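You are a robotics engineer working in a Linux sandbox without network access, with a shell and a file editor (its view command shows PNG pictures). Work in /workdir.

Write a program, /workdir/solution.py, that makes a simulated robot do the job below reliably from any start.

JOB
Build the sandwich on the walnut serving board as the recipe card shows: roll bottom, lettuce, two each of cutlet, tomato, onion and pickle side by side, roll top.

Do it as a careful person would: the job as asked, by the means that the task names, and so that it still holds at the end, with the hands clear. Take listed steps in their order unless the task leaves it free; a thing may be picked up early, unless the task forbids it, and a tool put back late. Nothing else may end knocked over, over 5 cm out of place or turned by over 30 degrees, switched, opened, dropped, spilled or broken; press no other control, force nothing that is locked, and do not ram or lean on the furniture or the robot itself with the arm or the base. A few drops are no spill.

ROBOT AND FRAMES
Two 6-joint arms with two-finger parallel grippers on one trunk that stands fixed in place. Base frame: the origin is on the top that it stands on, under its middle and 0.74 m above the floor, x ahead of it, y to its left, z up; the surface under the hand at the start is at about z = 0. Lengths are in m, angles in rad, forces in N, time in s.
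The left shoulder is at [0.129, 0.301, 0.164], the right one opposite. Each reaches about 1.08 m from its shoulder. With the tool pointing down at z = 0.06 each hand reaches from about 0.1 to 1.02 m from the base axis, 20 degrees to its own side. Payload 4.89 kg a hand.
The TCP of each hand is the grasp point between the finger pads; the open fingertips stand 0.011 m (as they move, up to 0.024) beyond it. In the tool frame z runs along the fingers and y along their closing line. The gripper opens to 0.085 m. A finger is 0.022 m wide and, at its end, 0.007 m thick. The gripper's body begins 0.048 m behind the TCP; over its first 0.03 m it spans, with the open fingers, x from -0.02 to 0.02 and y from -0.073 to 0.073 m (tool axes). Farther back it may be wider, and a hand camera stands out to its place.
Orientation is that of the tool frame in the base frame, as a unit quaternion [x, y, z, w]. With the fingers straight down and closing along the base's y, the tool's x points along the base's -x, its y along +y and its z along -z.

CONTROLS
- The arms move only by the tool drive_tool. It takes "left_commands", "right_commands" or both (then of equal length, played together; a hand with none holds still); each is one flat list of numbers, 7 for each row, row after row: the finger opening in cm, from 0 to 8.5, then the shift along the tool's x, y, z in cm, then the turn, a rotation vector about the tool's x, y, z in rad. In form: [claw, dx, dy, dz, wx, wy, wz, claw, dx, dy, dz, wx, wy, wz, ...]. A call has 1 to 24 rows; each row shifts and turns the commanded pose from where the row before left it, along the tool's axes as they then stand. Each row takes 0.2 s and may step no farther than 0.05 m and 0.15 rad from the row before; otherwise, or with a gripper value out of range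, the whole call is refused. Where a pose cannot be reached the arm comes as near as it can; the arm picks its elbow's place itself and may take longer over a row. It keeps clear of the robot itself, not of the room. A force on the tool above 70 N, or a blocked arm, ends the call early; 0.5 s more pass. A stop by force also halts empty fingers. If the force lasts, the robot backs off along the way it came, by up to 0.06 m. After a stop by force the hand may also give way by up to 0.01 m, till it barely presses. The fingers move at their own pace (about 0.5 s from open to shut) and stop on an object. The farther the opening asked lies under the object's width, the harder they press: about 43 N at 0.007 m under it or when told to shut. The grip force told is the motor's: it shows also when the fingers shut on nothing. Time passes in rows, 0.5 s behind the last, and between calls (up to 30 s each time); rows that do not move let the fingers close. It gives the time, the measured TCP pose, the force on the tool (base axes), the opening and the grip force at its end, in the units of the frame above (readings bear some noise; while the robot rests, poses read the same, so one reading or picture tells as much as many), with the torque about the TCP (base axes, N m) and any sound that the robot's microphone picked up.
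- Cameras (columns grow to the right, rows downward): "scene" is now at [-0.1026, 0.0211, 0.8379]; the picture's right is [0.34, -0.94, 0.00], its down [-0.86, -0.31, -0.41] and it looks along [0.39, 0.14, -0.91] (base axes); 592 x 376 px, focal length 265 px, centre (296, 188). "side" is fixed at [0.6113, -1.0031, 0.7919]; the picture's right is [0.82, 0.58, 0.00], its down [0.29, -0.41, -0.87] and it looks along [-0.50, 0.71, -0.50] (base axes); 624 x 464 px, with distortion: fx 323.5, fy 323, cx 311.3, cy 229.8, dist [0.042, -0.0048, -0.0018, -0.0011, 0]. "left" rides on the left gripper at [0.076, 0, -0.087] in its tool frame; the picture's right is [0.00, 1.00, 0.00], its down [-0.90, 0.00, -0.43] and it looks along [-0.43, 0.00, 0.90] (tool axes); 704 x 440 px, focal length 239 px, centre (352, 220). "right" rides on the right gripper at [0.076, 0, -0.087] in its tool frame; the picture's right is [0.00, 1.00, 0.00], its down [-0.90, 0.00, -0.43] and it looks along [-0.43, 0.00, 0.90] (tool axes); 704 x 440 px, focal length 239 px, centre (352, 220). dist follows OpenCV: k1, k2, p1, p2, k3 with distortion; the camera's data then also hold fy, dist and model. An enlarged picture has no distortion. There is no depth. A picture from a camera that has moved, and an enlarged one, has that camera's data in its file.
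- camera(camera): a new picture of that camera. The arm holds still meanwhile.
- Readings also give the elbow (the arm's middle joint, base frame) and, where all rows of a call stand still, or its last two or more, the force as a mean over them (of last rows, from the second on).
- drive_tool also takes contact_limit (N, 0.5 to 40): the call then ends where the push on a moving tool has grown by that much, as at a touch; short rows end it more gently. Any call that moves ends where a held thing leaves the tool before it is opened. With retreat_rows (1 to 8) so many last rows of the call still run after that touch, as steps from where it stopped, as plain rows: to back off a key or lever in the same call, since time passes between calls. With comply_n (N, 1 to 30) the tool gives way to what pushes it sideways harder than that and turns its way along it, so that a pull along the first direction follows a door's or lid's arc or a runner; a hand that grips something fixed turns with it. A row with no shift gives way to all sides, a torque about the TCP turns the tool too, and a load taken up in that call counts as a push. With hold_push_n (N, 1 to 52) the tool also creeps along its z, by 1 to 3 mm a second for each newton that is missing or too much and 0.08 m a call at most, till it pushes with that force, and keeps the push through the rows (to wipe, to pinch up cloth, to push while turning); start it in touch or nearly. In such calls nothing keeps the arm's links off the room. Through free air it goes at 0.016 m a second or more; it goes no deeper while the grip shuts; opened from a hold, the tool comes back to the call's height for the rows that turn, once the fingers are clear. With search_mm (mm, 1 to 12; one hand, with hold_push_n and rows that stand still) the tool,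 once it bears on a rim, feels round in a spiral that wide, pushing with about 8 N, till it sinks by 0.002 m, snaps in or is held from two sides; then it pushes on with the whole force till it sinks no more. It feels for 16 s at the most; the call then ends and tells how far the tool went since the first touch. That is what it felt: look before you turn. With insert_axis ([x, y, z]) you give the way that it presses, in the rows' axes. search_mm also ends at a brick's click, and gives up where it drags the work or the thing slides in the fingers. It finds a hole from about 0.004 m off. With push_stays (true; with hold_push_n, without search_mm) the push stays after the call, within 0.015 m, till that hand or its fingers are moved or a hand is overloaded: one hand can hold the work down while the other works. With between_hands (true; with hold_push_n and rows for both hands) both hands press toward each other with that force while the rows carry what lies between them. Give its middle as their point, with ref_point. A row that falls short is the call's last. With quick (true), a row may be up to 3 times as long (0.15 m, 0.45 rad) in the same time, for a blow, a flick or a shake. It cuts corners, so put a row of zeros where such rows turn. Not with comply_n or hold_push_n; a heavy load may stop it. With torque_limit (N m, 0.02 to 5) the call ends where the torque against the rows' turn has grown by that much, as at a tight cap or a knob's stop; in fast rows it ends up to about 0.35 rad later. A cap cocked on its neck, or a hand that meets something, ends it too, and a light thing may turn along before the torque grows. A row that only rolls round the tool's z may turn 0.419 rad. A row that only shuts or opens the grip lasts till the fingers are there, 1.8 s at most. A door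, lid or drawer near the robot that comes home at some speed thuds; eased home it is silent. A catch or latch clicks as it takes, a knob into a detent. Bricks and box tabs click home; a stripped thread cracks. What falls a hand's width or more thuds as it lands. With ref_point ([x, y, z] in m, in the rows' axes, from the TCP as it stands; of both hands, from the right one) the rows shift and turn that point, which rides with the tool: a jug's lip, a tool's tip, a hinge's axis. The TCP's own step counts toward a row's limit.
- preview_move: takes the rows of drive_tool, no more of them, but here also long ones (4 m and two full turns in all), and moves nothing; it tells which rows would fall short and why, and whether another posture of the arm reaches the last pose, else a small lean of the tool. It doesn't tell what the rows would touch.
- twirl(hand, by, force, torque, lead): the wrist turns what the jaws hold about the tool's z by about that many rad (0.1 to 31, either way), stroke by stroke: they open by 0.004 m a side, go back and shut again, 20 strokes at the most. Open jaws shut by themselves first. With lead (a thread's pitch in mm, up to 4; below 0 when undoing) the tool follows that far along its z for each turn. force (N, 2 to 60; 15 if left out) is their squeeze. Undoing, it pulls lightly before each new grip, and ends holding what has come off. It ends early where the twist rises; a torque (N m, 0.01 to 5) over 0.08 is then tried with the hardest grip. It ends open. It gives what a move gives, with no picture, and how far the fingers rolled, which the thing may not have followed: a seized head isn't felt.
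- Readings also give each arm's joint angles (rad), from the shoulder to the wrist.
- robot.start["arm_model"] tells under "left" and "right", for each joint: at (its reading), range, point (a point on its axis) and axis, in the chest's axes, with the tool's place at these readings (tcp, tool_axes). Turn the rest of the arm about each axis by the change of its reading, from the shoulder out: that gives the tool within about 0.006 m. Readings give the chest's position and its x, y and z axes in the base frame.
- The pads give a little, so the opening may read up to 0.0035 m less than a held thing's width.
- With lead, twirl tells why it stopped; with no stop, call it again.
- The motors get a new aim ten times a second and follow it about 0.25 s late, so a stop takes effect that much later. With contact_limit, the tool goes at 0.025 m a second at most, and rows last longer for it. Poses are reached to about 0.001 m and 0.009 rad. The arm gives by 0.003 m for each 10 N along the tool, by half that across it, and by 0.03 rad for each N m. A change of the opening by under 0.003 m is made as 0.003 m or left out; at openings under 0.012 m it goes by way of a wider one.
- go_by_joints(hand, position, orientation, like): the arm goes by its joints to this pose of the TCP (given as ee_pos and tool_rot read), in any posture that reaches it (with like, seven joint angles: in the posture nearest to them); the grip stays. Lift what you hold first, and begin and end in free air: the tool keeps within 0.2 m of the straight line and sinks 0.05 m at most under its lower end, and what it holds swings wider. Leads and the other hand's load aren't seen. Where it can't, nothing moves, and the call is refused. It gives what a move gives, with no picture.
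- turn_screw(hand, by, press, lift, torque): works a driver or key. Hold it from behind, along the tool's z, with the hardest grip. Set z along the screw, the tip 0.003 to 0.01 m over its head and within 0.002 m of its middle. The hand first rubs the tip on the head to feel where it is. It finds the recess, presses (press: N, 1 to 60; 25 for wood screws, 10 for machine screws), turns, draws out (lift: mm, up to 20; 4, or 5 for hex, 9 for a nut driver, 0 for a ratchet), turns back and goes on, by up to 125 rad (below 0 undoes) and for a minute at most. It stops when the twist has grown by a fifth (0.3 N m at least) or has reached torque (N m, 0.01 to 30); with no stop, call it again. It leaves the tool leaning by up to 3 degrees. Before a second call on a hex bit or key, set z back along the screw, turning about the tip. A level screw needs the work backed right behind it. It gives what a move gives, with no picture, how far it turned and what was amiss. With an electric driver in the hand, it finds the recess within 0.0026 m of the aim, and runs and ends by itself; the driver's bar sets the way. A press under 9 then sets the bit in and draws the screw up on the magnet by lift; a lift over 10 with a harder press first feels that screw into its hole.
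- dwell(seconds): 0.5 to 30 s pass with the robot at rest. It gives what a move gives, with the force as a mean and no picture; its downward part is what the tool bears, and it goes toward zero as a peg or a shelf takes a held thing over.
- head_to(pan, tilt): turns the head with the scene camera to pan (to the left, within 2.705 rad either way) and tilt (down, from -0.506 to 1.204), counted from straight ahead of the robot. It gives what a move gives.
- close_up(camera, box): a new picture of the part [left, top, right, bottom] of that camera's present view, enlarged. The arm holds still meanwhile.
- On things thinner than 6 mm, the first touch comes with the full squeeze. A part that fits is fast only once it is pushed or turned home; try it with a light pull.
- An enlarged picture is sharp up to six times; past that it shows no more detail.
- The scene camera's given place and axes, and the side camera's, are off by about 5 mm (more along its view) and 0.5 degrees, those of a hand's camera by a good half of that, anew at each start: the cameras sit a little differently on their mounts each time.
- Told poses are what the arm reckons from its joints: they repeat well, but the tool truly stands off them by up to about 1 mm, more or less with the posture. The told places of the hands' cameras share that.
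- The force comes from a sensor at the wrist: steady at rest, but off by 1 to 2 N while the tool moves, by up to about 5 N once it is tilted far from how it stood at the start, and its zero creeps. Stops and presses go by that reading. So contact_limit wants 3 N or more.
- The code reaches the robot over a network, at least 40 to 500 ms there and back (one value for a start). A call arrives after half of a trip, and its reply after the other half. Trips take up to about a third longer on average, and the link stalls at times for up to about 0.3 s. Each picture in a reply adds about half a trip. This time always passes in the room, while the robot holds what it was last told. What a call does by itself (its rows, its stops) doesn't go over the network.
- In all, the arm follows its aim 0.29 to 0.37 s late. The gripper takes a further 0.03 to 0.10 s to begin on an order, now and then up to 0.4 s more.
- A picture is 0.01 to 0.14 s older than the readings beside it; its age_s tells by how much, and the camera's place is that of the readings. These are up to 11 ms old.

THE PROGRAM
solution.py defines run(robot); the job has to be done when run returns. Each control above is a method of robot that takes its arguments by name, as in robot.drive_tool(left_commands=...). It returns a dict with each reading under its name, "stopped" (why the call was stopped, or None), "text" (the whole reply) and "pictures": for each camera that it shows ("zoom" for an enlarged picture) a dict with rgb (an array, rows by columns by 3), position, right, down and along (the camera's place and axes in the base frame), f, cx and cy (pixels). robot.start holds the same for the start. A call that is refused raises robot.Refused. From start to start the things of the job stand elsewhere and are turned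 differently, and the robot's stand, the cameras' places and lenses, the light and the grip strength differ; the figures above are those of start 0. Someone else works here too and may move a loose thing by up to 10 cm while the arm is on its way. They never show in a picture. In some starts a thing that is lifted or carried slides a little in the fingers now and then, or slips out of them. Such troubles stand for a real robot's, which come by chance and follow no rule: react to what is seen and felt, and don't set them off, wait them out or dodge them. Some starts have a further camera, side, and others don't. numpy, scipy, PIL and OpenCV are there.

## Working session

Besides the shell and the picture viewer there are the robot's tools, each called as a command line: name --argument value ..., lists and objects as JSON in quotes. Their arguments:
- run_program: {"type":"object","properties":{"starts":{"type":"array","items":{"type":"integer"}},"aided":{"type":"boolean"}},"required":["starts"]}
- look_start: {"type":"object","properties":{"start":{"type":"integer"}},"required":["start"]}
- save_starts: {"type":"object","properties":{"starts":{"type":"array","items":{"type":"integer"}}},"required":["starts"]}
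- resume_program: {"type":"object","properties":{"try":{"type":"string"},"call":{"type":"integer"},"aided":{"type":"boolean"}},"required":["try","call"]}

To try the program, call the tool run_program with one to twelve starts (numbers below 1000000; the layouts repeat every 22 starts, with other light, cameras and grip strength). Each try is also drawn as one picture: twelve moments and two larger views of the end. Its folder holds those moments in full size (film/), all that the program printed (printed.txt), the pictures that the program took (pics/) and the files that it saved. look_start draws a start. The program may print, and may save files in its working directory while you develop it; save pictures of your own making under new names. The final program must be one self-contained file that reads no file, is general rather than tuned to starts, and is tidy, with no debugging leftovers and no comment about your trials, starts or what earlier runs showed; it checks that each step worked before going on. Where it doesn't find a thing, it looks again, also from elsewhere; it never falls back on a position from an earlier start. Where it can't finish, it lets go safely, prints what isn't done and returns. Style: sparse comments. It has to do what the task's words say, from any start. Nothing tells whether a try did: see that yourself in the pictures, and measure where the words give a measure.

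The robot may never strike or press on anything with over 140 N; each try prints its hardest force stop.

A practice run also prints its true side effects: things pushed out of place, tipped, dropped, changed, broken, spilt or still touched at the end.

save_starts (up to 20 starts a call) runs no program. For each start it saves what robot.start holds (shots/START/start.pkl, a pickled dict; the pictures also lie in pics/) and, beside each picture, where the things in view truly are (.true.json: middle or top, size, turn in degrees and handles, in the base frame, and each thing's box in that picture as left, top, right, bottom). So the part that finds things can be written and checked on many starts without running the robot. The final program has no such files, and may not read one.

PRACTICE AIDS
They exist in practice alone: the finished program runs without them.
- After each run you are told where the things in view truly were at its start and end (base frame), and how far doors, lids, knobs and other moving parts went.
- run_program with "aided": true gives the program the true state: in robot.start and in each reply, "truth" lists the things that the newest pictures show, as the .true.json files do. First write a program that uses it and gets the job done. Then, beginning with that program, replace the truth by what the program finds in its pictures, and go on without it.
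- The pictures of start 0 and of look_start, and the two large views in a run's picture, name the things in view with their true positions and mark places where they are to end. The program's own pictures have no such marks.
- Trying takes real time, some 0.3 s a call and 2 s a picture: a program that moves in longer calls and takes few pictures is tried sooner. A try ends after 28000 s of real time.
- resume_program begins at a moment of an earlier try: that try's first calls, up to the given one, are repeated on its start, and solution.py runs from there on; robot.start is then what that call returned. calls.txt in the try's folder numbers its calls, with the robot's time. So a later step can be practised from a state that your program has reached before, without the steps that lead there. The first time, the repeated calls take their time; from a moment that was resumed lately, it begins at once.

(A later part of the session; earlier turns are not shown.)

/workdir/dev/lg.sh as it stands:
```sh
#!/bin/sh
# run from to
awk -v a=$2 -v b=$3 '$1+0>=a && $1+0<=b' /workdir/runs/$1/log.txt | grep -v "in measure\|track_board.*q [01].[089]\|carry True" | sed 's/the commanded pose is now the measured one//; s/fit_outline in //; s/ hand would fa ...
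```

run_program --starts '[2,4,19,20,1,5,7,9,10,11,12,15]' --aided true

```text
start 2: the program ran to its end; ended at 527 s after 385 calls; force stops 0; side effects: none; picture: runs/012_start2/film.png
truly, at the start (base frame, m): roll bottom middle [0.238, 0.543, 0.01], turned 16.0 degrees; lettuce leaf middle [0.461, -0.117, 0.019], its own corners [[0.42, -0.066, 0.017], [0.447, -0.179, 0.018], [0.501, -0.166, 0.018], [0.475, -0.053, 0.017]], 100% lying open; fried cutlet middle [0.166, 0.268, 0.015], turned 61.0 degrees; fried cutlet middle [0.341, 0.328, 0.021], turned -107.0 degrees; tomato slice middle [0.419, 0.03, 0.005], turned -109.0 degrees; tomato slice middle [0.126, 0.013, 0.005], turned 89.0 degrees; red onion slice middle [0.443, -0.308, 0.005], turned -176.0 degrees; red onion slice middle [0.315, -0.077, 0.011], turned 101.0 degrees; pickle chip middle [0.319, -0.365, 0.005], turned 53.0 degrees; pickle chip middle [0.064, -0.211, 0.005], turned 74.0 degrees; roll top middle [0.307, 0.422, 0.013], turned -4.0 degrees; walnut serving board middle [0.3, 0.1, 0.008], turned -90.0 degrees; recipe card middle [0.61, 0.187, 0.133], turned -88.0 degrees; white prep mat middle [0.24, -0.175, 0.003], turned -90.0 degrees
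truly, at the end (base frame, m): roll bottom middle [0.299, 0.104, 0.026], turned -90.0 degrees; lettuce leaf middle [0.299, 0.104, 0.037], its own corners [[0.269, 0.162, 0.038], [0.273, 0.046, 0.037], [0.328, 0.047, 0.038], [0.325, 0.163, 0.037]], 100% lying open; fried cutlet middle [0.297, 0.149, 0.045], turned 0.0 degrees; fried cutlet middle [0.298, 0.06, 0.045], turned -179.0 degrees; roll top middle [0.297, 0.109, 0.091]; walnut serving board middle [0.3, 0.1, 0.008], turned -90.0 degrees
239 Trying again: the tomato slice slipped from the fingers.
381 Trying again: the pickle chip slipped from the fingers.
527 The sandwich is built.

start 4: the program ran to its end; ended at 605 s after 752 calls; force stops 0; side effects: none; picture: runs/012_start4/film.png
truly, at the start (base frame, m): roll bottom middle [0.41, 0.413, 0.01], turned 156.0 degrees; lettuce leaf middle [0.442, -0.26, 0.019], its own corners [[0.416, -0.2, 0.017], [0.413, -0.316, 0.018], [0.467, -0.318, 0.018], [0.472, -0.202, 0.017]], 100% lying open; fried cutlet middle [0.122, 0.145, 0.015], turned 88.0 degrees; fried cutlet middle [0.355, 0.142, 0.02], turned 92.0 degrees; tomato slice middle [0.245, -0.374, 0.011], turned -83.0 degrees; tomato slice middle [0.31, -0.302, 0.011], turned 88.0 degrees; red onion slice middle [0.266, -0.544, 0.005], turned -103.0 degrees; red onion slice middle [0.179, -0.119, 0.005], turned 180.0 degrees; pickle chip middle [0.176, -0.362, 0.011], turned -124.0 degrees; pickle chip middle [0.369, -0.402, 0.005], turned 125.0 degrees; roll top middle [0.336, 0.286, 0.013], turned 175.0 degrees; walnut serving board middle [0.375, -0.031, 0.008], turned -93.0 degrees; recipe card middle [0.647, 0.015, 0.133], turned -91.0 degrees; small draining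 rack middle [0.249, 0.158, 0.007], turned -93.0 degrees
truly, at the end (base frame, m): roll bottom middle [0.375, -0.032, 0.026], turned 87.0 degrees; lettuce leaf middle [0.374, -0.031, 0.037], its own corners [[0.348, 0.028, 0.038], [0.345, -0.088, 0.037], [0.4, -0.089, 0.038], [0.404, 0.027, 0.037]], 100% lying open; fried cutlet middle [0.378, 0.015, 0.045], turned -2.0 degrees; fried cutlet middle [0.372, -0.077, 0.045], turned -2.0 degrees; tomato slice middle [0.377, 0.013, 0.058], turned -10.0 degrees; tomato slice middle [0.373, -0.077, 0.058], turned 175.0 degrees; red onion slice middle [0.377, 0.014, 0.067], turned 29.0 degrees; red onion slice middle [0.374, -0.078, 0.067], turned -138.0 degrees; pickle chip middle [0.378, 0.015, 0.076], turned -51.0 degrees; pickle chip middle [0.372, -0.077, 0.076], turned -119.0 degrees; roll top middle [0.375, -0.032, 0.091]; walnut serving board middle [0.375, -0.031, 0.008], turned -93.0 degrees
605 The sandwich is built.

start 19: the program ran to its end; ended at 1155 s after 1409 calls; force stops 0; side effects: none; picture: runs/012_start19/film.png
truly, at the start (base frame, m): roll bottom middle [0.173, 0.681, 0.01], turned -126.0 degrees; lettuce leaf middle [0.402, -0.11, 0.019], its own corners [[0.383, -0.047, 0.017], [0.367, -0.162, 0.018], [0.421, -0.17, 0.018], [0.439, -0.056, 0.017]], 100% lying open; fried cutlet middle [0.211, 0.353, 0.021], turned 5.0 degrees; fried cutlet middle [0.369, 0.437, 0.021], turned 91.0 degrees; tomato slice middle [0.024, 0.096, 0.005], turned 117.0 degrees; tomato slice middle [0.253, 0.015, 0.011], turned -76.0 degrees; red onion slice middle [0.171, -0.141, 0.011], turned 107.0 degrees; red onion slice middle [0.196, -0.26, 0.005], turned -174.0 degrees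; pickle chip middle [0.348, -0.263, 0.005], turned 121.0 degrees; pickle chip middle [0.262, -0.126, 0.011], turned 40.0 degrees; roll top middle [0.219, 0.514, 0.013], turned -1.0 degrees; walnut serving board middle [0.265, 0.199, 0.008], turned 105.0 degrees; recipe card middle [0.537, 0.291, 0.133], turned -88.0 degrees; white prep mat middle [0.24, -0.075, 0.003], turned -90.0 degrees; small draining rack middle [0.29, 0.405, 0.007], turned -90.0 degrees
truly, at the end (base frame, m): roll bottom middle [0.265, 0.2, 0.026], turned -75.0 degrees; lettuce leaf middle [0.264, 0.205, 0.037], its own corners [[0.22, 0.254, 0.038], [0.254, 0.143, 0.037], [0.307, 0.158, 0.038], [0.274, 0.27, 0.037]], 100% lying open; fried cutlet middle [0.276, 0.158, 0.045], turned 15.0 degrees; fried cutlet middle [0.253, 0.243, 0.045], turned 16.0 degrees; tomato slice middle [0.253, 0.244, 0.058], turned 116.0 degrees; tomato slice middle [0.277, 0.158, 0.058], turned -105.0 degrees; red onion slice middle [0.172, -0.138, 0.011], turned 105.0 degrees; red onion slice middle [0.277, 0.158, 0.067], turned -79.0 degrees; pickle chip middle [0.348, -0.263, 0.005], turned 121.0 degrees; pickle chip middle [0.262, -0.126, 0.011], turned 40.0 degrees; roll top middle [0.219, 0.514, 0.013], turned -1.0 degrees; walnut serving board middle [0.265, 0.199, 0.008], turned 105.0 degrees; small draining rack middle [0.29, 0.405, 0.007], turned -90.0 degrees; recipe card middle [0.537, 0.291, 0.133], turned -88.0 degrees
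367 Trying again: the onion slice is no longer where it was.
473 Trying again: the right arm can't bring the onion slice to its place.
571 Trying again: the right arm can't bring the onion slice to its place.
669 Trying again: the right arm can't bring the onion slice to its place.
770 Trying again: the right arm can't bring the onion slice to its place.
873 Trying again: the right arm can't bring the onion slice to its place.
974 Trying again: the right arm can't bring the onion slice to its place.
1078 Trying again: the right arm can't bring the onion slice to its place.
1149 Stopped: the onion slice couldn't be laid.
1154 Not done: onion slice, pickle chip, roll top.

start 20: the program ran to its end; ended at 657 s after 429 calls; force stops 0; side effects: none; picture: runs/012_start20/film.png
truly, at the start (base frame, m): roll bottom middle [0.479, 0.448, 0.01], turned 172.0 degrees; lettuce leaf middle [0.501, -0.287, 0.019], its own corners [[0.454, -0.242, 0.017], [0.495, -0.35, 0.018], [0.546, -0.331, 0.018], [0.507, -0.222, 0.017]], 100% lying open; fried cutlet middle [0.206, 0.145, 0.017], turned -102.0 degrees; fried cutlet middle [0.409, 0.182, 0.02], turned -80.0 degrees; tomato slice middle [0.245, -0.283, 0.011], turned 57.0 degrees; tomato slice middle [0.465, -0.005, 0.005], turned 175.0 degrees; red onion slice middle [0.198, -0.035, 0.005], turned -173.0 degrees; red onion slice middle [0.368, -0.465, 0.005], turned 64.0 degrees; pickle chip middle [0.089, -0.233, 0.005], turned -47.0 degrees; pickle chip middle [0.216, -0.386, 0.011], turned 135.0 degrees; roll top middle [0.302, 0.315, 0.013], turned -4.0 degrees; walnut serving board middle [0.35, 0.0, 0.008], turned -90.0 degrees; recipe card middle [0.627, 0.031, 0.133], turned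 -96.0 degrees; white prep mat middle [0.29, -0.275, 0.003], turned -90.0 degrees; small draining rack middle [0.301, 0.207, 0.007], turned -83.0 degrees
truly, at the end (base frame, m): roll bottom middle [0.349, 0.007, 0.026], turned 90.0 degrees; lettuce leaf middle [0.347, 0.005, 0.037], its own corners [[0.318, 0.064, 0.038], [0.321, -0.053, 0.037], [0.376, -0.051, 0.038], [0.374, 0.065, 0.037]], 100% lying open; fried cutlet middle [0.347, 0.056, 0.045], turned 177.0 degrees; fried cutlet middle [0.347, -0.036, 0.045], turned -176.0 degrees; tomato slice middle [0.347, 0.052, 0.058], turned 130.0 degrees; tomato slice middle [0.349, -0.036, 0.058], turned 115.0 degrees; red onion slice middle [0.346, 0.052, 0.067], turned -129.0 degrees; red onion slice middle [0.348, -0.038, 0.067], turned -174.0 degrees; pickle chip middle [0.347, 0.055, 0.076], turned 166.0 degrees; roll top middle [0.347, 0.008, 0.091]; walnut serving board middle [0.35, 0.0, 0.008], turned -90.0 degrees
175 Trying again: the cutlet slipped from the fingers.
214 Trying again: the cutlet slipped from the fingers.
656 The sandwich is built.

start 1: the program ran to its end; ended at 503 s after 326 calls; force stops 0; side effects: none; picture: runs/012_start1/film.png
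truly, at the start (base frame, m): roll bottom middle [0.251, 0.513, 0.01], turned 2.0 degrees; lettuce leaf middle [0.487, -0.191, 0.019], its own corners [[0.481, -0.126, 0.017], [0.442, -0.235, 0.018], [0.493, -0.254, 0.018], [0.534, -0.145, 0.017]], 100% lying open; fried cutlet middle [0.212, 0.226, 0.021], turned -111.0 degrees; fried cutlet middle [0.478, 0.216, 0.008], turned 8.0 degrees; tomato slice middle [0.278, -0.277, 0.011], turned 179.0 degrees; tomato slice middle [0.195, 0.111, 0.005], turned 64.0 degrees; red onion slice middle [0.235, -0.385, 0.005], turned -167.0 degrees; red onion slice middle [0.492, 0.046, 0.005], turned -46.0 degrees; pickle chip middle [0.213, -0.008, 0.005], turned 140.0 degrees; pickle chip middle [0.341, -0.252, 0.011], turned -177.0 degrees; roll top middle [0.319, 0.385, 0.013], turned 4.0 degrees; walnut serving board middle [0.339, 0.043, 0.008], turned -94.0 degrees; upturned relish dish middle [0.487, -0.191, 0.01], turned -110.0 degrees; recipe card middle [0.65, 0.067, 0.133], turned -89.0 degrees; small draining rack middle [0.301, 0.264, 0.007], turned -88.0 degrees; white prep mat middle [0.29, -0.225, 0.003], turned -90.0 degrees
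truly, at the end (base frame, m): roll bottom middle [0.339, 0.047, 0.026], turned -95.0 degrees; lettuce leaf middle [0.336, 0.049, 0.037], its own corners [[0.311, 0.11, 0.038], [0.306, -0.006, 0.037], [0.36, -0.009, 0.038], [0.367, 0.106, 0.037]], 100% lying open; fried cutlet middle [0.341, 0.094, 0.045], turned 176.0 degrees; fried cutlet middle [0.334, 0.002, 0.045], turned -3.0 degrees; tomato slice middle [0.333, -0.001, 0.058], turned -105.0 degrees; tomato slice middle [0.341, 0.093, 0.058], turned 14.0 degrees; red onion slice middle [0.334, 0.002, 0.067], turned -82.0 degrees; red onion slice middle [0.341, 0.093, 0.067], turned 9.0 degrees; pickle chip middle [0.333, 0.0, 0.076], turned -179.0 degrees; pickle chip middle [0.341, 0.094, 0.076], turned -92.0 degrees; roll top middle [0.337, 0.048, 0.091]; walnut serving board middle [0.339, 0.043, 0.008], turned -94.0 degrees
286 Trying again: the tomato slice slipped from the fingers.
503 The sandwich is built.

start 5: the program ran to its end; ended at 533 s after 423 calls; force stops 0; side effects: none; picture: runs/012_start5/film.png
truly, at the start (base frame, m): roll bottom middle [0.228, 0.632, 0.01], turned -125.0 degrees; lettuce leaf middle [0.523, -0.107, 0.019], its own corners [[0.512, -0.043, 0.017], [0.482, -0.155, 0.018], [0.535, -0.169, 0.018], [0.566, -0.058, 0.017]], 100% lying open; fried cutlet middle [0.203, 0.328, 0.015], turned -65.0 degrees; fried cutlet middle [0.38, 0.338, 0.021], turned -8.0 degrees; tomato slice middle [0.149, -0.188, 0.005], turned -154.0 degrees; tomato slice middle [0.118, -0.053, 0.005], turned 3.0 degrees; red onion slice middle [0.333, -0.186, 0.011], turned -16.0 degrees; red onion slice middle [0.468, 0.122, 0.005], turned -106.0 degrees;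 pickle chip middle [0.345, -0.03, 0.011], turned -104.0 degrees; pickle chip middle [0.245, 0.152, 0.005], turned -5.0 degrees; roll top middle [0.381, 0.461, 0.013], turned -2.0 degrees; walnut serving board middle [0.35, 0.15, 0.008], turned -90.0 degrees; recipe card middle [0.634, 0.204, 0.133], turned -92.0 degrees; white prep mat middle [0.305, -0.138, 0.003], turned -95.0 degrees; small draining rack middle [0.332, 0.359, 0.007], turned -94.0 degrees
truly, at the end (base frame, m): roll bottom middle [0.349, 0.152, 0.026], turned -90.0 degrees; lettuce leaf middle [0.349, 0.151, 0.037], its own corners [[0.318, 0.209, 0.038], [0.323, 0.093, 0.037], [0.378, 0.095, 0.038], [0.375, 0.211, 0.037]], 100% lying open; fried cutlet middle [0.349, 0.198, 0.045], turned -179.0 degrees; fried cutlet middle [0.348, 0.108, 0.045], turned 0.0 degrees; roll top middle [0.349, 0.154, 0.091]; walnut serving board middle [0.35, 0.15, 0.008], turned -90.0 degrees; small draining rack middle [0.332, 0.359, 0.007], turned -94.0 degrees
533 The sandwich is built.

start 7: the program ran to its end; ended at 480 s after 400 calls; force stops 0; side effects: none; picture: runs/012_start7/film.png
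truly, at the start (base frame, m): roll bottom middle [0.186, 0.626, 0.01], turned 95.0 degrees; lettuce leaf middle [0.425, -0.076, 0.019], its own corners [[0.384, -0.026, 0.017], [0.412, -0.138, 0.018], [0.465, -0.126, 0.018], [0.44, -0.013, 0.017]], 100% lying open; fried cutlet middle [0.268, 0.335, 0.021], turned -124.0 degrees; fried cutlet middle [0.391, 0.331, 0.021], turned 162.0 degrees; tomato slice middle [0.166, -0.049, 0.008], turned -34.0 degrees; tomato slice middle [0.471, 0.069, 0.005], turned -67.0 degrees; red onion slice middle [0.175, -0.322, 0.005], turned 89.0 degrees; red onion slice middle [0.212, 0.091, 0.005], turned 58.0 degrees; pickle chip middle [0.317, -0.19, 0.011], turned -168.0 degrees; pickle chip middle [0.071, -0.096, 0.005], turned -42.0 degrees; roll top middle [0.325, 0.463, 0.013], turned 0.0 degrees; walnut serving board middle [0.35, 0.15, 0.008], turned -90.0 degrees; upturned relish dish middle [0.425, -0.076, 0.01], turned -77.0 degrees; small draining rack middle [0.322, 0.361, 0.007], turned -94.0 degrees; recipe card middle [0.655, 0.113, 0.133], turned -87.0 degrees; white prep mat middle [0.256, -0.129, 0.003], turned -99.0 degrees
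truly, at the end (base frame, m): roll bottom middle [0.35, 0.148, 0.026], turned 90.0 degrees; lettuce leaf middle [0.35, 0.154, 0.037], its own corners [[0.319, 0.212, 0.038], [0.325, 0.096, 0.037], [0.38, 0.098, 0.038], [0.375, 0.214, 0.037]], 100% lying open; fried cutlet middle [0.349, 0.194, 0.045], turned 179.0 degrees; fried cutlet middle [0.35, 0.104, 0.045], turned -180.0 degrees; tomato slice middle [0.349, 0.104, 0.058], turned -109.0 degrees; tomato slice middle [0.348, 0.194, 0.058], turned -142.0 degrees; red onion slice middle [0.348, 0.104, 0.067], turned 149.0 degrees; red onion slice middle [0.348, 0.195, 0.067], turned 88.0 degrees; pickle chip middle [0.348, 0.102, 0.076], turned -95.0 degrees; pickle chip middle [0.347, 0.195, 0.076], turned -7.0 degrees; roll top middle [0.349, 0.15, 0.091]; walnut serving board middle [0.35, 0.15, 0.008], turned -90.0 degrees; small draining rack middle [0.322, 0.361, 0.007], turned -94.0 degrees
480 The sandwich is built.

start 9: the program ran to its end; ended at 632 s after 365 calls; force stops 0; side effects: none; picture: runs/012_start9/film.png
truly, at the start (base frame, m): roll bottom middle [0.23, 0.587, 0.01], turned 127.0 degrees; lettuce leaf middle [0.458, -0.252, 0.019], its own corners [[0.445, -0.188, 0.017], [0.418, -0.301, 0.018], [0.471, -0.314, 0.018], [0.5, -0.202, 0.017]], 100% lying open; fried cutlet middle [0.283, 0.246, 0.021], turned -119.0 degrees; fried cutlet middle [0.46, 0.254, 0.021], turned -8.0 degrees; tomato slice middle [0.242, -0.154, 0.011], turned -64.0 degrees; tomato slice middle [0.468, 0.05, 0.005], turned -54.0 degrees; red onion slice middle [0.337, -0.262, 0.011], turned -130.0 degrees; red onion slice middle [0.146, -0.122, 0.005], turned 177.0 degrees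; pickle chip middle [0.144, 0.107, 0.005], turned 6.0 degrees; pickle chip middle [0.242, -0.26, 0.011], turned 77.0 degrees; roll top middle [0.43, 0.399, 0.013], turned 6.0 degrees; walnut serving board middle [0.35, 0.05, 0.008], turned -90.0 degrees; recipe card middle [0.628, 0.0, 0.133], turned -89.0 degrees; small draining rack middle [0.364, 0.264, 0.007], turned -89.0 degrees; white prep mat middle [0.303, -0.262, 0.003], turned -91.0 degrees
truly, at the end (base frame, m): roll bottom middle [0.349, 0.046, 0.026], turned 90.0 degrees; lettuce leaf middle [0.348, 0.049, 0.037], its own corners [[0.318, 0.107, 0.038], [0.322, -0.009, 0.037], [0.377, -0.007, 0.038], [0.375, 0.109, 0.037]], 100% lying open; fried cutlet middle [0.348, 0.094, 0.045], turned -178.0 degrees; fried cutlet middle [0.347, 0.001, 0.045], turned 3.0 degrees; tomato slice middle [0.349, 0.001, 0.058], turned -93.0 degrees; tomato slice middle [0.349, 0.09, 0.058], turned 7.0 degrees; red onion slice middle [0.349, 0.092, 0.067], turned -40.0 degrees; red onion slice middle [0.349, 0.0, 0.067], turned -137.0 degrees; pickle chip middle [0.35, -0.002, 0.076], turned 154.0 degrees; roll top middle [0.349, 0.046, 0.091]; walnut serving board middle [0.35, 0.05, 0.008], turned -90.0 degrees
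515 Trying again: the pickle chip slipped from the fingers.
631 The sandwich is built.

start 10: the program ran to its end; ended at 467 s after 320 calls; force stops 0; side effects: none; picture: runs/012_start10/film.png
truly, at the start (base frame, m): roll bottom middle [0.361, 0.528, 0.01], turned 35.0 degrees; lettuce leaf middle [0.46, -0.179, 0.019], its own corners [[0.432, -0.12, 0.017], [0.432, -0.236, 0.018], [0.487, -0.236, 0.018], [0.489, -0.12, 0.017]], 100% lying open; fried cutlet middle [0.252, 0.201, 0.021], turned 150.0 degrees; fried cutlet middle [0.409, 0.255, 0.021], turned 99.0 degrees; tomato slice middle [0.156, 0.076, 0.005], turned -133.0 degrees; tomato slice middle [0.156, -0.024, 0.005], turned -59.0 degrees; red onion slice middle [0.237, -0.284, 0.011], turned -87.0 degrees; red onion slice middle [0.31, -0.185, 0.011], turned 36.0 degrees; pickle chip middle [0.059, -0.093, 0.005], turned 84.0 degrees; pickle chip middle [0.117, -0.236, 0.005], turned 44.0 degrees; roll top middle [0.312, 0.356, 0.013], turned -5.0 degrees; walnut serving board middle [0.334, 0.05, 0.008], turned -86.0 degrees; recipe card middle [0.63, 0.004, 0.133], turned -81.0 degrees; white prep mat middle [0.276, -0.219, 0.003], turned -89.0 degrees
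truly, at the end (base frame, m): roll bottom middle [0.333, 0.049, 0.026], turned -87.0 degrees; lettuce leaf middle [0.331, 0.048, 0.037], its own corners [[0.297, 0.104, 0.038], [0.31, -0.011, 0.037], [0.364, -0.005, 0.038], [0.353, 0.11, 0.037]], 100% lying open; fried cutlet middle [0.335, 0.005, 0.045], turned -176.0 degrees; fried cutlet middle [0.33, 0.096, 0.045], turned 5.0 degrees; tomato slice middle [0.33, 0.095, 0.058], turned -174.0 degrees; tomato slice middle [0.336, 0.005, 0.058], turned -86.0 degrees; red onion slice middle [0.336, 0.004, 0.067], turned -23.0 degrees; red onion slice middle [0.329, 0.095, 0.067], turned 115.0 degrees; pickle chip middle [0.33, 0.093, 0.076], turned 120.0 degrees; pickle chip middle [0.335, 0.003, 0.076], turned 77.0 degrees; roll top middle [0.332, 0.05, 0.091]; walnut serving board middle [0.334, 0.05, 0.008], turned -86.0 degrees
467 The sandwich is built.

start 11: the program ran to its end; ended at 452 s after 349 calls; force stops 0; side effects: none; picture: runs/012_start11/film.png
truly, at the start (base frame, m): roll bottom middle [0.289, 0.562, 0.01], turned -2.0 degrees; lettuce leaf middle [0.429, -0.174, 0.019], its own corners [[0.402, -0.115, 0.017], [0.401, -0.231, 0.018], [0.455, -0.232, 0.018], [0.459, -0.116, 0.017]], 100% lying open; fried cutlet middle [0.215, 0.223, 0.021], turned 24.0 degrees; fried cutlet middle [0.345, 0.26, 0.021], turned -121.0 degrees; tomato slice middle [0.27, -0.297, 0.011], turned -84.0 degrees; tomato slice middle [0.223, -0.064, 0.005], turned 95.0 degrees; red onion slice middle [0.092, -0.18, 0.005], turned 12.0 degrees; red onion slice middle [0.233, 0.023, 0.005], turned -142.0 degrees; pickle chip middle [0.422, -0.392, 0.005], turned -54.0 degrees; pickle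 chip middle [0.255, -0.381, 0.005], turned -175.0 degrees; roll top middle [0.42, 0.389, 0.013], turned 28.0 degrees; walnut serving board middle [0.349, 0.043, 0.008], turned -90.0 degrees; recipe card middle [0.63, 0.109, 0.133], turned -89.0 degrees; upturned relish dish middle [0.429, -0.174, 0.01], turned -91.0 degrees; white prep mat middle [0.29, -0.225, 0.003], turned -90.0 degrees; small draining rack middle [0.274, 0.25, 0.007], turned -88.0 degrees
truly, at the end (base frame, m): roll bottom middle [0.349, 0.048, 0.026], turned -91.0 degrees; lettuce leaf middle [0.346, 0.047, 0.037], its own corners [[0.317, 0.106, 0.038], [0.319, -0.01, 0.037], [0.374, -0.009, 0.038], [0.374, 0.107, 0.037]], 100% lying open; fried cutlet middle [0.347, 0.002, 0.045], turned -1.0 degrees; fried cutlet middle [0.348, 0.094, 0.045], turned -179.0 degrees; tomato slice middle [0.348, 0.003, 0.058], turned 6.0 degrees; tomato slice middle [0.348, 0.092, 0.058], turned 143.0 degrees; red onion slice middle [0.347, 0.003, 0.067], turned 42.0 degrees; red onion slice middle [0.348, 0.094, 0.067], turned -97.0 degrees; pickle chip middle [0.349, 0.092, 0.076], turned 47.0 degrees; pickle chip middle [0.347, 0.003, 0.076], turned -84.0 degrees; roll top middle [0.348, 0.049, 0.091]; walnut serving board middle [0.349, 0.043, 0.008], turned -90.0 degrees
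452 The sandwich is built.

start 12: the program ran to its end; ended at 762 s after 488 calls; force stops 0; side effects: none; picture: runs/012_start12/film.png
truly, at the start (base frame, m): roll bottom middle [0.271, 0.46, 0.01], turned 24.0 degrees; lettuce leaf middle [0.475, -0.206, 0.019], its own corners [[0.476, -0.141, 0.017], [0.425, -0.245, 0.018], [0.474, -0.269, 0.018], [0.526, -0.166, 0.017]], 100% lying open; fried cutlet middle [0.213, 0.201, 0.019], turned -38.0 degrees; fried cutlet middle [0.463, 0.156, 0.008], turned 12.0 degrees; tomato slice middle [0.231, -0.185, 0.011], turned 138.0 degrees; tomato slice middle [0.061, -0.246, 0.005], turned -50.0 degrees; red onion slice middle [0.212, -0.025, 0.005], turned 138.0 degrees; red onion slice middle [0.467, -0.368, 0.005], turned 164.0 degrees; pickle chip middle [0.368, -0.231, 0.011], turned 103.0 degrees; pickle chip middle [0.307, -0.231, 0.011], turned 154.0 degrees; roll top middle [0.268, 0.344, 0.013], turned 4.0 degrees; walnut serving board middle [0.35, 0.05, 0.008], turned -90.0 degrees; recipe card middle [0.64, 0.159, 0.133], turned -85.0 degrees; upturned relish dish middle [0.475, -0.206, 0.01], turned -116.0 degrees; white prep mat middle [0.313, -0.229, 0.003], turned -92.0 degrees; small draining rack middle [0.304, 0.242, 0.007], turned -95.0 degrees
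truly, at the end (base frame, m): roll bottom middle [0.349, 0.054, 0.026], turned -90.0 degrees; lettuce leaf middle [0.348, 0.049, 0.037], its own corners [[0.317, 0.107, 0.038], [0.323, -0.009, 0.037], [0.378, -0.006, 0.038], [0.373, 0.11, 0.037]], 100% lying open; fried cutlet middle [0.349, 0.011, 0.045], turned 0.0 degrees; fried cutlet middle [0.349, 0.099, 0.045], turned 0.0 degrees; tomato slice middle [0.349, 0.011, 0.058], turned -134.0 degrees; tomato slice middle [0.347, 0.101, 0.058], turned -49.0 degrees; red onion slice middle [0.349, 0.1, 0.067], turned -92.0 degrees; roll top middle [0.349, 0.056, 0.091]; walnut serving board middle [0.35, 0.05, 0.008], turned -90.0 degrees
177 Trying again: the cutlet slipped from the fingers.
371 Trying again: the tomato slice slipped from the fingers.
391 Trying again: the right arm has no way to where it is needed.
762 The sandwich is built.

start 15: the program ran to its end; ended at 480 s after 307 calls; force stops 0; side effects: none; picture: runs/012_start15/film.png
truly, at the start (base frame, m): roll bottom middle [0.415, 0.493, 0.01], turned 164.0 degrees; lettuce leaf middle [0.481, -0.178, 0.019], its own corners [[0.447, -0.121, 0.017], [0.458, -0.237, 0.018], [0.513, -0.232, 0.018], [0.504, -0.117, 0.017]], 100% lying open; fried cutlet middle [0.255, 0.232, 0.021], turned 82.0 degrees; fried cutlet middle [0.485, 0.178, 0.008], turned 179.0 degrees; tomato slice middle [0.248, -0.153, 0.011], turned -90.0 degrees; tomato slice middle [0.336, 0.113, 0.005], turned -77.0 degrees; red onion slice middle [0.148, 0.036, 0.005], turned 23.0 degrees; red onion slice middle [0.338, -0.175, 0.011], turned -173.0 degrees; pickle chip middle [0.121, -0.277, 0.005], turned 179.0 degrees; pickle chip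 middle [0.52, -0.347, 0.005], turned 147.0 degrees; roll top middle [0.26, 0.387, 0.013], turned 1.0 degrees; walnut serving board middle [0.356, -0.019, 0.008], turned 6.0 degrees; upturned relish dish middle [0.481, -0.178, 0.01], turned -85.0 degrees; recipe card middle [0.644, 0.092, 0.133], turned -85.0 degrees; small draining rack middle [0.285, 0.263, 0.007], turned -97.0 degrees; white prep mat middle [0.29, -0.225, 0.003], turned -90.0 degrees
truly, at the end (base frame, m): roll bottom middle [0.359, -0.019, 0.026], turned -173.0 degrees; lettuce leaf middle [0.36, -0.018, 0.037], its own corners [[0.307, -0.056, 0.038], [0.421, -0.035, 0.037], [0.412, 0.019, 0.038], [0.297, 0.0, 0.037]], 100% lying open; fried cutlet middle [0.313, -0.025, 0.045], turned 97.0 degrees; fried cutlet middle [0.402, -0.015, 0.045], turned -81.0 degrees; tomato slice middle [0.402, -0.015, 0.058], turned -177.0 degrees; tomato slice middle [0.311, -0.025, 0.058], turned -39.0 degrees; red onion slice middle [0.311, -0.026, 0.067], turned -29.0 degrees; red onion slice middle [0.401, -0.016, 0.067], turned 179.0 degrees; pickle chip middle [0.121, -0.277, 0.005], turned 179.0 degrees; pickle chip middle [0.52, -0.347, 0.005], turned 147.0 degrees; roll top middle [0.26, 0.387, 0.013], turned 1.0 degrees; walnut serving board middle [0.356, -0.019, 0.008], turned 6.0 degrees; white prep mat middle [0.29, -0.225, 0.003], turned -90.0 degrees; upturned relish dish middle [0.481, -0.178, 0.01], turned -85.0 degrees
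309 Trying again: the tomato slice slipped from the fingers.
465 Trying again: the right arm has no way to where it is needed.
470 Stopped: the right arm has no way to where it is needed.
470 Stopped: the right arm has no way to where it is needed.
470 Not done: pickle chip, roll top.
```

```bash
cd /workdir && dev/lg.sh 012_start15 440 480 260; echo; dev/lg.sh 012_start19 360 480 260 | cut -c1-260; echo; dev/lg.sh 012_start12 366 400 260
```

```text
 443.6    feel_down touch None off [-0.5 -0.6  0.1]
 445.1    set_opening 0.0640 -> 0.0640 force 0.10 fz 0.9
 447.1 check_layer call 264 onion slice 
 453.1    check_layer [80, 81] onion slice [311. -26.  68.] yaw 7 tilt 4.9 q 1.00 | err [ 0.4 -0.3  1.3] true tilt 0
 453.1    check_layer [80, 81] onion slice [402. -16.  68.] yaw 7 tilt 11.4 q 1.00 | err [0.6 0.5 1.3] true tilt 0
 453.1    check_layer empty [] misses [1.7, 1.1]
 453.1 find call 269 pickle chip
 460.6    spot_near 83 pickle chip [ 120. -264.   11.] 0.48
 464.6    look_past_glare view 87 tilt 0.46
 464.6    measure in inspect [87, 85] pickle chip [ 122. -276.    4.] yaw 0 tilt 0.0 q 1.00 | err [ 0.6  0.5 -0.5] true tilt 0
 464.6 pick call 280  
 464.6   preview: right: row 1 (row 1: the arm would meet the robot's body; short by 0.049 m and 0.0 rad; another posture of the arm reaches the last pose)
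      (+1 previews)
 464.6 PRINT Trying again: the right arm has no way to where it is needed.
 464.6 let_go call 282
 469.7 check_layer call 283 pickle chip 
 469.7   preview: right: row 1 (row 1: the arm would meet the robot's body; short by 0.041 m and 0.0 rad; another posture of the arm reaches the last pose)
      (+21 previews)
 469.7 PRINT Stopped: the right arm has no way to where it is needed.
 469.7 stand_back call 305
 469.7   preview: right: row 1 (row 1: the arm would meet the robot's body; short by 0.041 m and 0.0 rad; another posture of the arm reaches the last pose)
      (+1 previews)
 469.7 PRINT Stopped: the right arm has no way to where it is needed.
 469.7 PRINT Not done: pickle chip, roll top.
 469.7 real 530 cpu 32 calls 307

 362.5    measure in inspect [58, 56] onion slice [ 196. -260.    4.] yaw 0 tilt 0.0 q 1.00 | err [ 0.1 -0.  -0.5] true tilt 0
 362.5 pick call 243  
 367.4    approach right open 0.064 cost 0.97 tool tilt 16 twist 0.44 at [ 0.1965 -0.2597  0.0266]
 367.4    pick [59] onion slice [ 196. -260.    4.] yaw 0 tilt 0.0 q 0.00 | err [-49.9  39.   -0.5] true tilt 0
 367.4 PRINT Trying again: the onion slice is no longer where it was.
 367.4 let_go call 246
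 369.5    set_opening 0.0740 -> 0.0740 force 0.00 fz 0.5
 371.5 check_layer call 248 onion slice 
 383.4    check_layer [60, 61] onion slice [277. 157.  67.] yaw 105 tilt 0.0 q 0.00 | err [105.6 297.9  56. ] true tilt 0
 383.4    check_layer [60, 61] onion slice [254. 243.  67.] yaw 105 tilt 0.0 q 0.00 | err [ 82.8 383.9  56. ] true tilt 0
 383.4    check_layer empty [-0.0445, 0.0445] misses []
 383.4 find call 255 onion slice
 396.5    measure in inspect [65, 63] onion slice [ 246. -299.    4.] yaw 0 tilt 0.0 q 1.00 | err [-0.   0.  -0.5] true tilt 0
 396.5 pick call 264  
 403.9    approach right open 0.064 cost 0.52 tool tilt 8 twist 0.28 at [ 0.2487 -0.2982  0.0258]
 403.9    pick [66] onion slice [ 246. -299.    4.] yaw 0 tilt 0.0 q 1.00 | err [-0.4 -0.2 -0.5] true tilt 0
 409.6    feel_down touch None off [-0.1 -0.1  0.4]
 411.2    set_opening 0.0445 -> 0.0456 force 3.40 fz 1.9
 413.0 place call 271 
 420.5    check_load [67] onion slice [277. 157.  86.] yaw 90 tilt 1.3 q 0.90 | err [0.5 0.5 0.8] true tilt 0
 426.1    feel_down touch None off [-0.1  0.8  0.2]
 427.5    set_opening 0.0640 -> 0.0643 force 0.10 fz 0.5
 429.5 check_layer call 279 onion slice 
 442.2    check_layer [68, 69] onion slice [277. 158.  68.] yaw 105 tilt 9.9 q 1.00 | err [ 0.3 -0.2  1.4] true tilt 0
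 442.2    check_layer [68, 69] onion slice [254. 243.  67.] yaw 105 tilt 0.0 q 0.00 | err [-22.8  84.9   0. ] true tilt 0
 442.2    check_layer empty [0.0445] misses [1.0]
 442.2 find call 286 onion slice
 455.8    measure in inspect [71, 73] onion slice [ 171. -141.   10.] yaw -0 tilt 0.0 q 1.00 | err [ 0.2  0.3 -0.5] true tilt 0
 455.8 pick call 295  
 463.7    approach right open 0.064 cost 0.71 tool tilt 0 twist -0.99 at [ 0.1712 -0.1407  0.0305]
 463.7    pick [74] onion slice [ 171. -141.   10.] yaw -0 tilt 0.0 q 1.00 | err [-0.2  0.2 -0.5] true tilt 0
 469.4    feel_down touch None off [ 0.4  0.1 -0.6]
 470.9    set_opening 0.0445 -> 0.0460 force 2.90 fz 0.5
 472.8 place call 302 
 472.8   preview: right: row 8, 9, 10 (row 8: the arm would meet the other arm; short by 0.028 m and 0.157 rad; no clear posture reaches the last pose from here; it does with the tool turned by [-0.07, 0.244, 0.0] rad about th
      (+131 previews)
 472.8 PRINT Trying again: the right arm can't bring the onion slice to its place.
 472.8 let_go call 434

 367.1    feel_down touch None off [ 0.4  0.4 -0. ]
 368.7    set_opening 0.0460 -> 0.0467 force 2.00 fz -0.2
 370.7   STOP call 195 stopped in row 4 (right hand): the held thing left the tool; 
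 370.7 PRINT Trying again: the tomato slice slipped from the fingers.
 370.7 let_go call 196
 373.0    set_opening 0.0560 -> 0.0564 force 0.00 fz -1.7
 375.2 check_layer call 198 tomato slice 
 382.5    check_layer [61, 62] tomato slice [347.  11.  58.] yaw 90 tilt 1.3 q 1.00 | err [-1.6  0.3 -0.1] true tilt 0
 382.5    check_layer [61, 62] tomato slice [348. 100.  58.] yaw 90 tilt 0.0 q 0.00 | err [-1.2 88.9 -0. ] true tilt 0
 382.5    check_layer empty [0.0445] misses [0.5]
 382.5 find call 203 tomato slice
 391.3    measure in inspect [64, 66] tomato slice [  60. -246.    4.] yaw -0 tilt 0.0 q 1.00 | err [-1.4 -0.1 -0.5] true tilt 0
 391.3 pick call 210  
 391.3   preview: right: row 2, 3, 4 (row 2: the arm would meet the robot's body; short by 0.055 m and 0.279 rad; another posture of the arm reaches the last pose)
      (+1 previews)
 391.3 PRINT Trying again: the right arm has no way to where it is needed.
 391.3 let_go call 212
 396.7 check_layer call 213 tomato slice 
 396.7   preview: right: row 2, 3, 4, 5, 6, 7, 8, 9 (row 2: the arm would meet the robot's body; short by 0.067 m and 0.105 rad; another posture of the arm reaches the last pose)
```

```bash
cd /workdir && python3 - <<'EOF'
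import cv2,glob,numpy as np
fs=sorted(glob.glob('shots/*/pics/000_side.png'))[:4]
ims=[cv2.imread(f) for f in fs]; h=min(i.shape[0] for i in ims)
cv2.imwrite('dev/m1.png',np.hstack([cv2.resize(i,(400,300)) for i in ims]))
EOF
for s in 4 20 5 7; do grep "approach" runs/012_start$s/log.txt | awk '$10>0 || $7>1' | cut -c1-120; grep -c preview runs/012_start$s/log.txt; done; dev/lg.sh 012_start20 150 250 | grep -v "check_layer\|^ *(+" | cut -c1-150
```

```text
 152.5    approach left open 0.071 cost 0.21 tool tilt 12 twist 0.95 at [0.1189 0.1462 0.0299]
 189.1    approach left open 0.064 cost 0.66 tool tilt 21 twist 0.35 at [0.3599 0.1429 0.0345]
 268.1    approach right open 0.068 cost 1.45 tool tilt 16 twist 0.56 at [ 0.2463 -0.3744  0.0324]
 350.7    approach right open 0.064 cost 0.48 tool tilt 8 twist 0.30 at [ 0.2678 -0.5483  0.0258]
 528.1    approach right open 0.052 cost 2.33 tool tilt 32 twist 0.44 at [ 0.1811 -0.3609  0.0344]
401
 163.3    approach left open 0.071 cost 0.83 tool tilt 16 twist 0.59 at [0.2047 0.1407 0.0301]
 202.2    approach left open 0.071 cost 0.73 tool tilt 16 twist -2.56 at [0.2037 0.1376 0.03  ]
 243.2    approach left open 0.071 cost 0.97 tool tilt 16 twist 0.56 at [0.2034 0.1363 0.0301]
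 284.4    approach left open 0.071 cost 0.29 tool tilt 19 twist 0.36 at [0.4138 0.1823 0.0335]
 368.8    approach right open 0.068 cost 1.11 tool tilt 8 twist 0.21 at [ 0.2469 -0.283   0.0315]
 496.8    approach right open 0.052 cost 0.94 tool tilt 16 twist 0.47 at [ 0.089  -0.2329  0.0282]
46
 174.3    approach right open 0.071 cost 0.99 tool tilt 6 twist 2.36 at [0.2041 0.3304 0.0327]
 271.6    approach right open 0.068 cost 0.62 tool tilt 8 twist -0.09 at [ 0.1526 -0.1865  0.0255]
84
  45.7    approach left open 0.074 cost 0.69 tool tilt 8 twist 0.05 at [0.1852 0.6284 0.0254]
 129.4    approach left open 0.071 cost 0.43 tool tilt 8 twist -0.73 at [0.2711 0.3332 0.0376]
 202.9    approach left open 0.068 cost 0.24 tool tilt 9 twist 0.87 at [ 0.1635 -0.0486  0.028 ]
 304.5    approach right open 0.064 cost 1.82 tool tilt 32 twist 0.40 at [ 0.1777 -0.3197  0.0269]
80
 157.1    measure in inspect [26, 24] cutlet [205. 145.  17.] yaw 166 tilt 27.7 q 1.00 | err [-0.6 -0.5 -0.5] dyaw -2.2 true tilt 27
 157.1 pick call 82  
 163.3    approach left open 0.071 cost 0.83 tool tilt 16 twist 0.59 at [0.2047 0.1407 0.0301]
 163.3    pick [27] cutlet [206. 145.  17.] yaw 166 tilt 27.7 q 0.98 | err [ 0.1 -0.1 -0.2] dyaw -2.4 true tilt 27
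 170.0    feel_down touch None off [-0.3 -0.6  0.1]
 171.3    set_opening 0.0514 -> 0.0519 force 1.10 fz 0.9
 172.6    set_opening 0.0590 -> 0.0587 force 0.00 fz 0.2
 173.9    set_opening 0.0502 -> 0.0517 force 3.10 fz 0.6
 175.4   STOP call 91 stopped in row 4 (left hand): the held thing left the tool; 
 175.4 PRINT Trying again: the cutlet slipped from the fingers.
 175.4 let_go call 92
 177.2    set_opening 0.0602 -> 0.0601 force 0.00 fz -0.3
 184.8 find call 99 cutlet
 191.8    measure in inspect [34, 32] cutlet [205. 142.  16.] yaw 165 tilt 24.4 q 1.00 | err [-0.2 -0.5 -0.3] dyaw -1.5 true tilt 24
 191.8 pick call 106  
 202.2    approach left open 0.071 cost 0.73 tool tilt 16 twist -2.56 at [0.2037 0.1376 0.03  ]
 202.2    pick [35] cutlet [206. 143.  17.] yaw 165 tilt 24.4 q 1.00 | err [0.9 1.2 0.6] dyaw -1.0 true tilt 24
 208.7    feel_down touch None off [-0.4 -1.6  1. ]
 210.0    set_opening 0.0514 -> 0.0524 force 1.10 fz 0.9
 211.3    set_opening 0.0590 -> 0.0592 force 0.00 fz 0.2
 212.8    set_opening 0.0502 -> 0.0517 force 2.40 fz 1.1
 214.2   STOP call 116 stopped in row 4 (left hand): the held thing left the tool; 
 214.2 PRINT Trying again: the cutlet slipped from the fingers.
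 214.2 let_go call 117
 216.1    set_opening 0.0602 -> 0.0605 force 0.10 fz 0.2
 227.9 find call 125 cutlet
 236.1    measure in inspect [42, 40] cutlet [204. 140.  16.] yaw 164 tilt 22.8 q 1.00 | err [-0.7  0.3 -0.1] dyaw -2.2 true tilt 22
 236.1 pick call 132  
 243.2    approach left open 0.071 cost 0.97 tool tilt 16 twist 0.56 at [0.2034 0.1363 0.0301]
 243.2    pick [43] cutlet [205. 140.  16.] yaw 164 tilt 22.8 q 0.98 | err [-0.2  0.  -0.2] dyaw -2.4 true tilt 22
 249.9    feel_down touch None off [ 0.2  1.2 -0.3]
```

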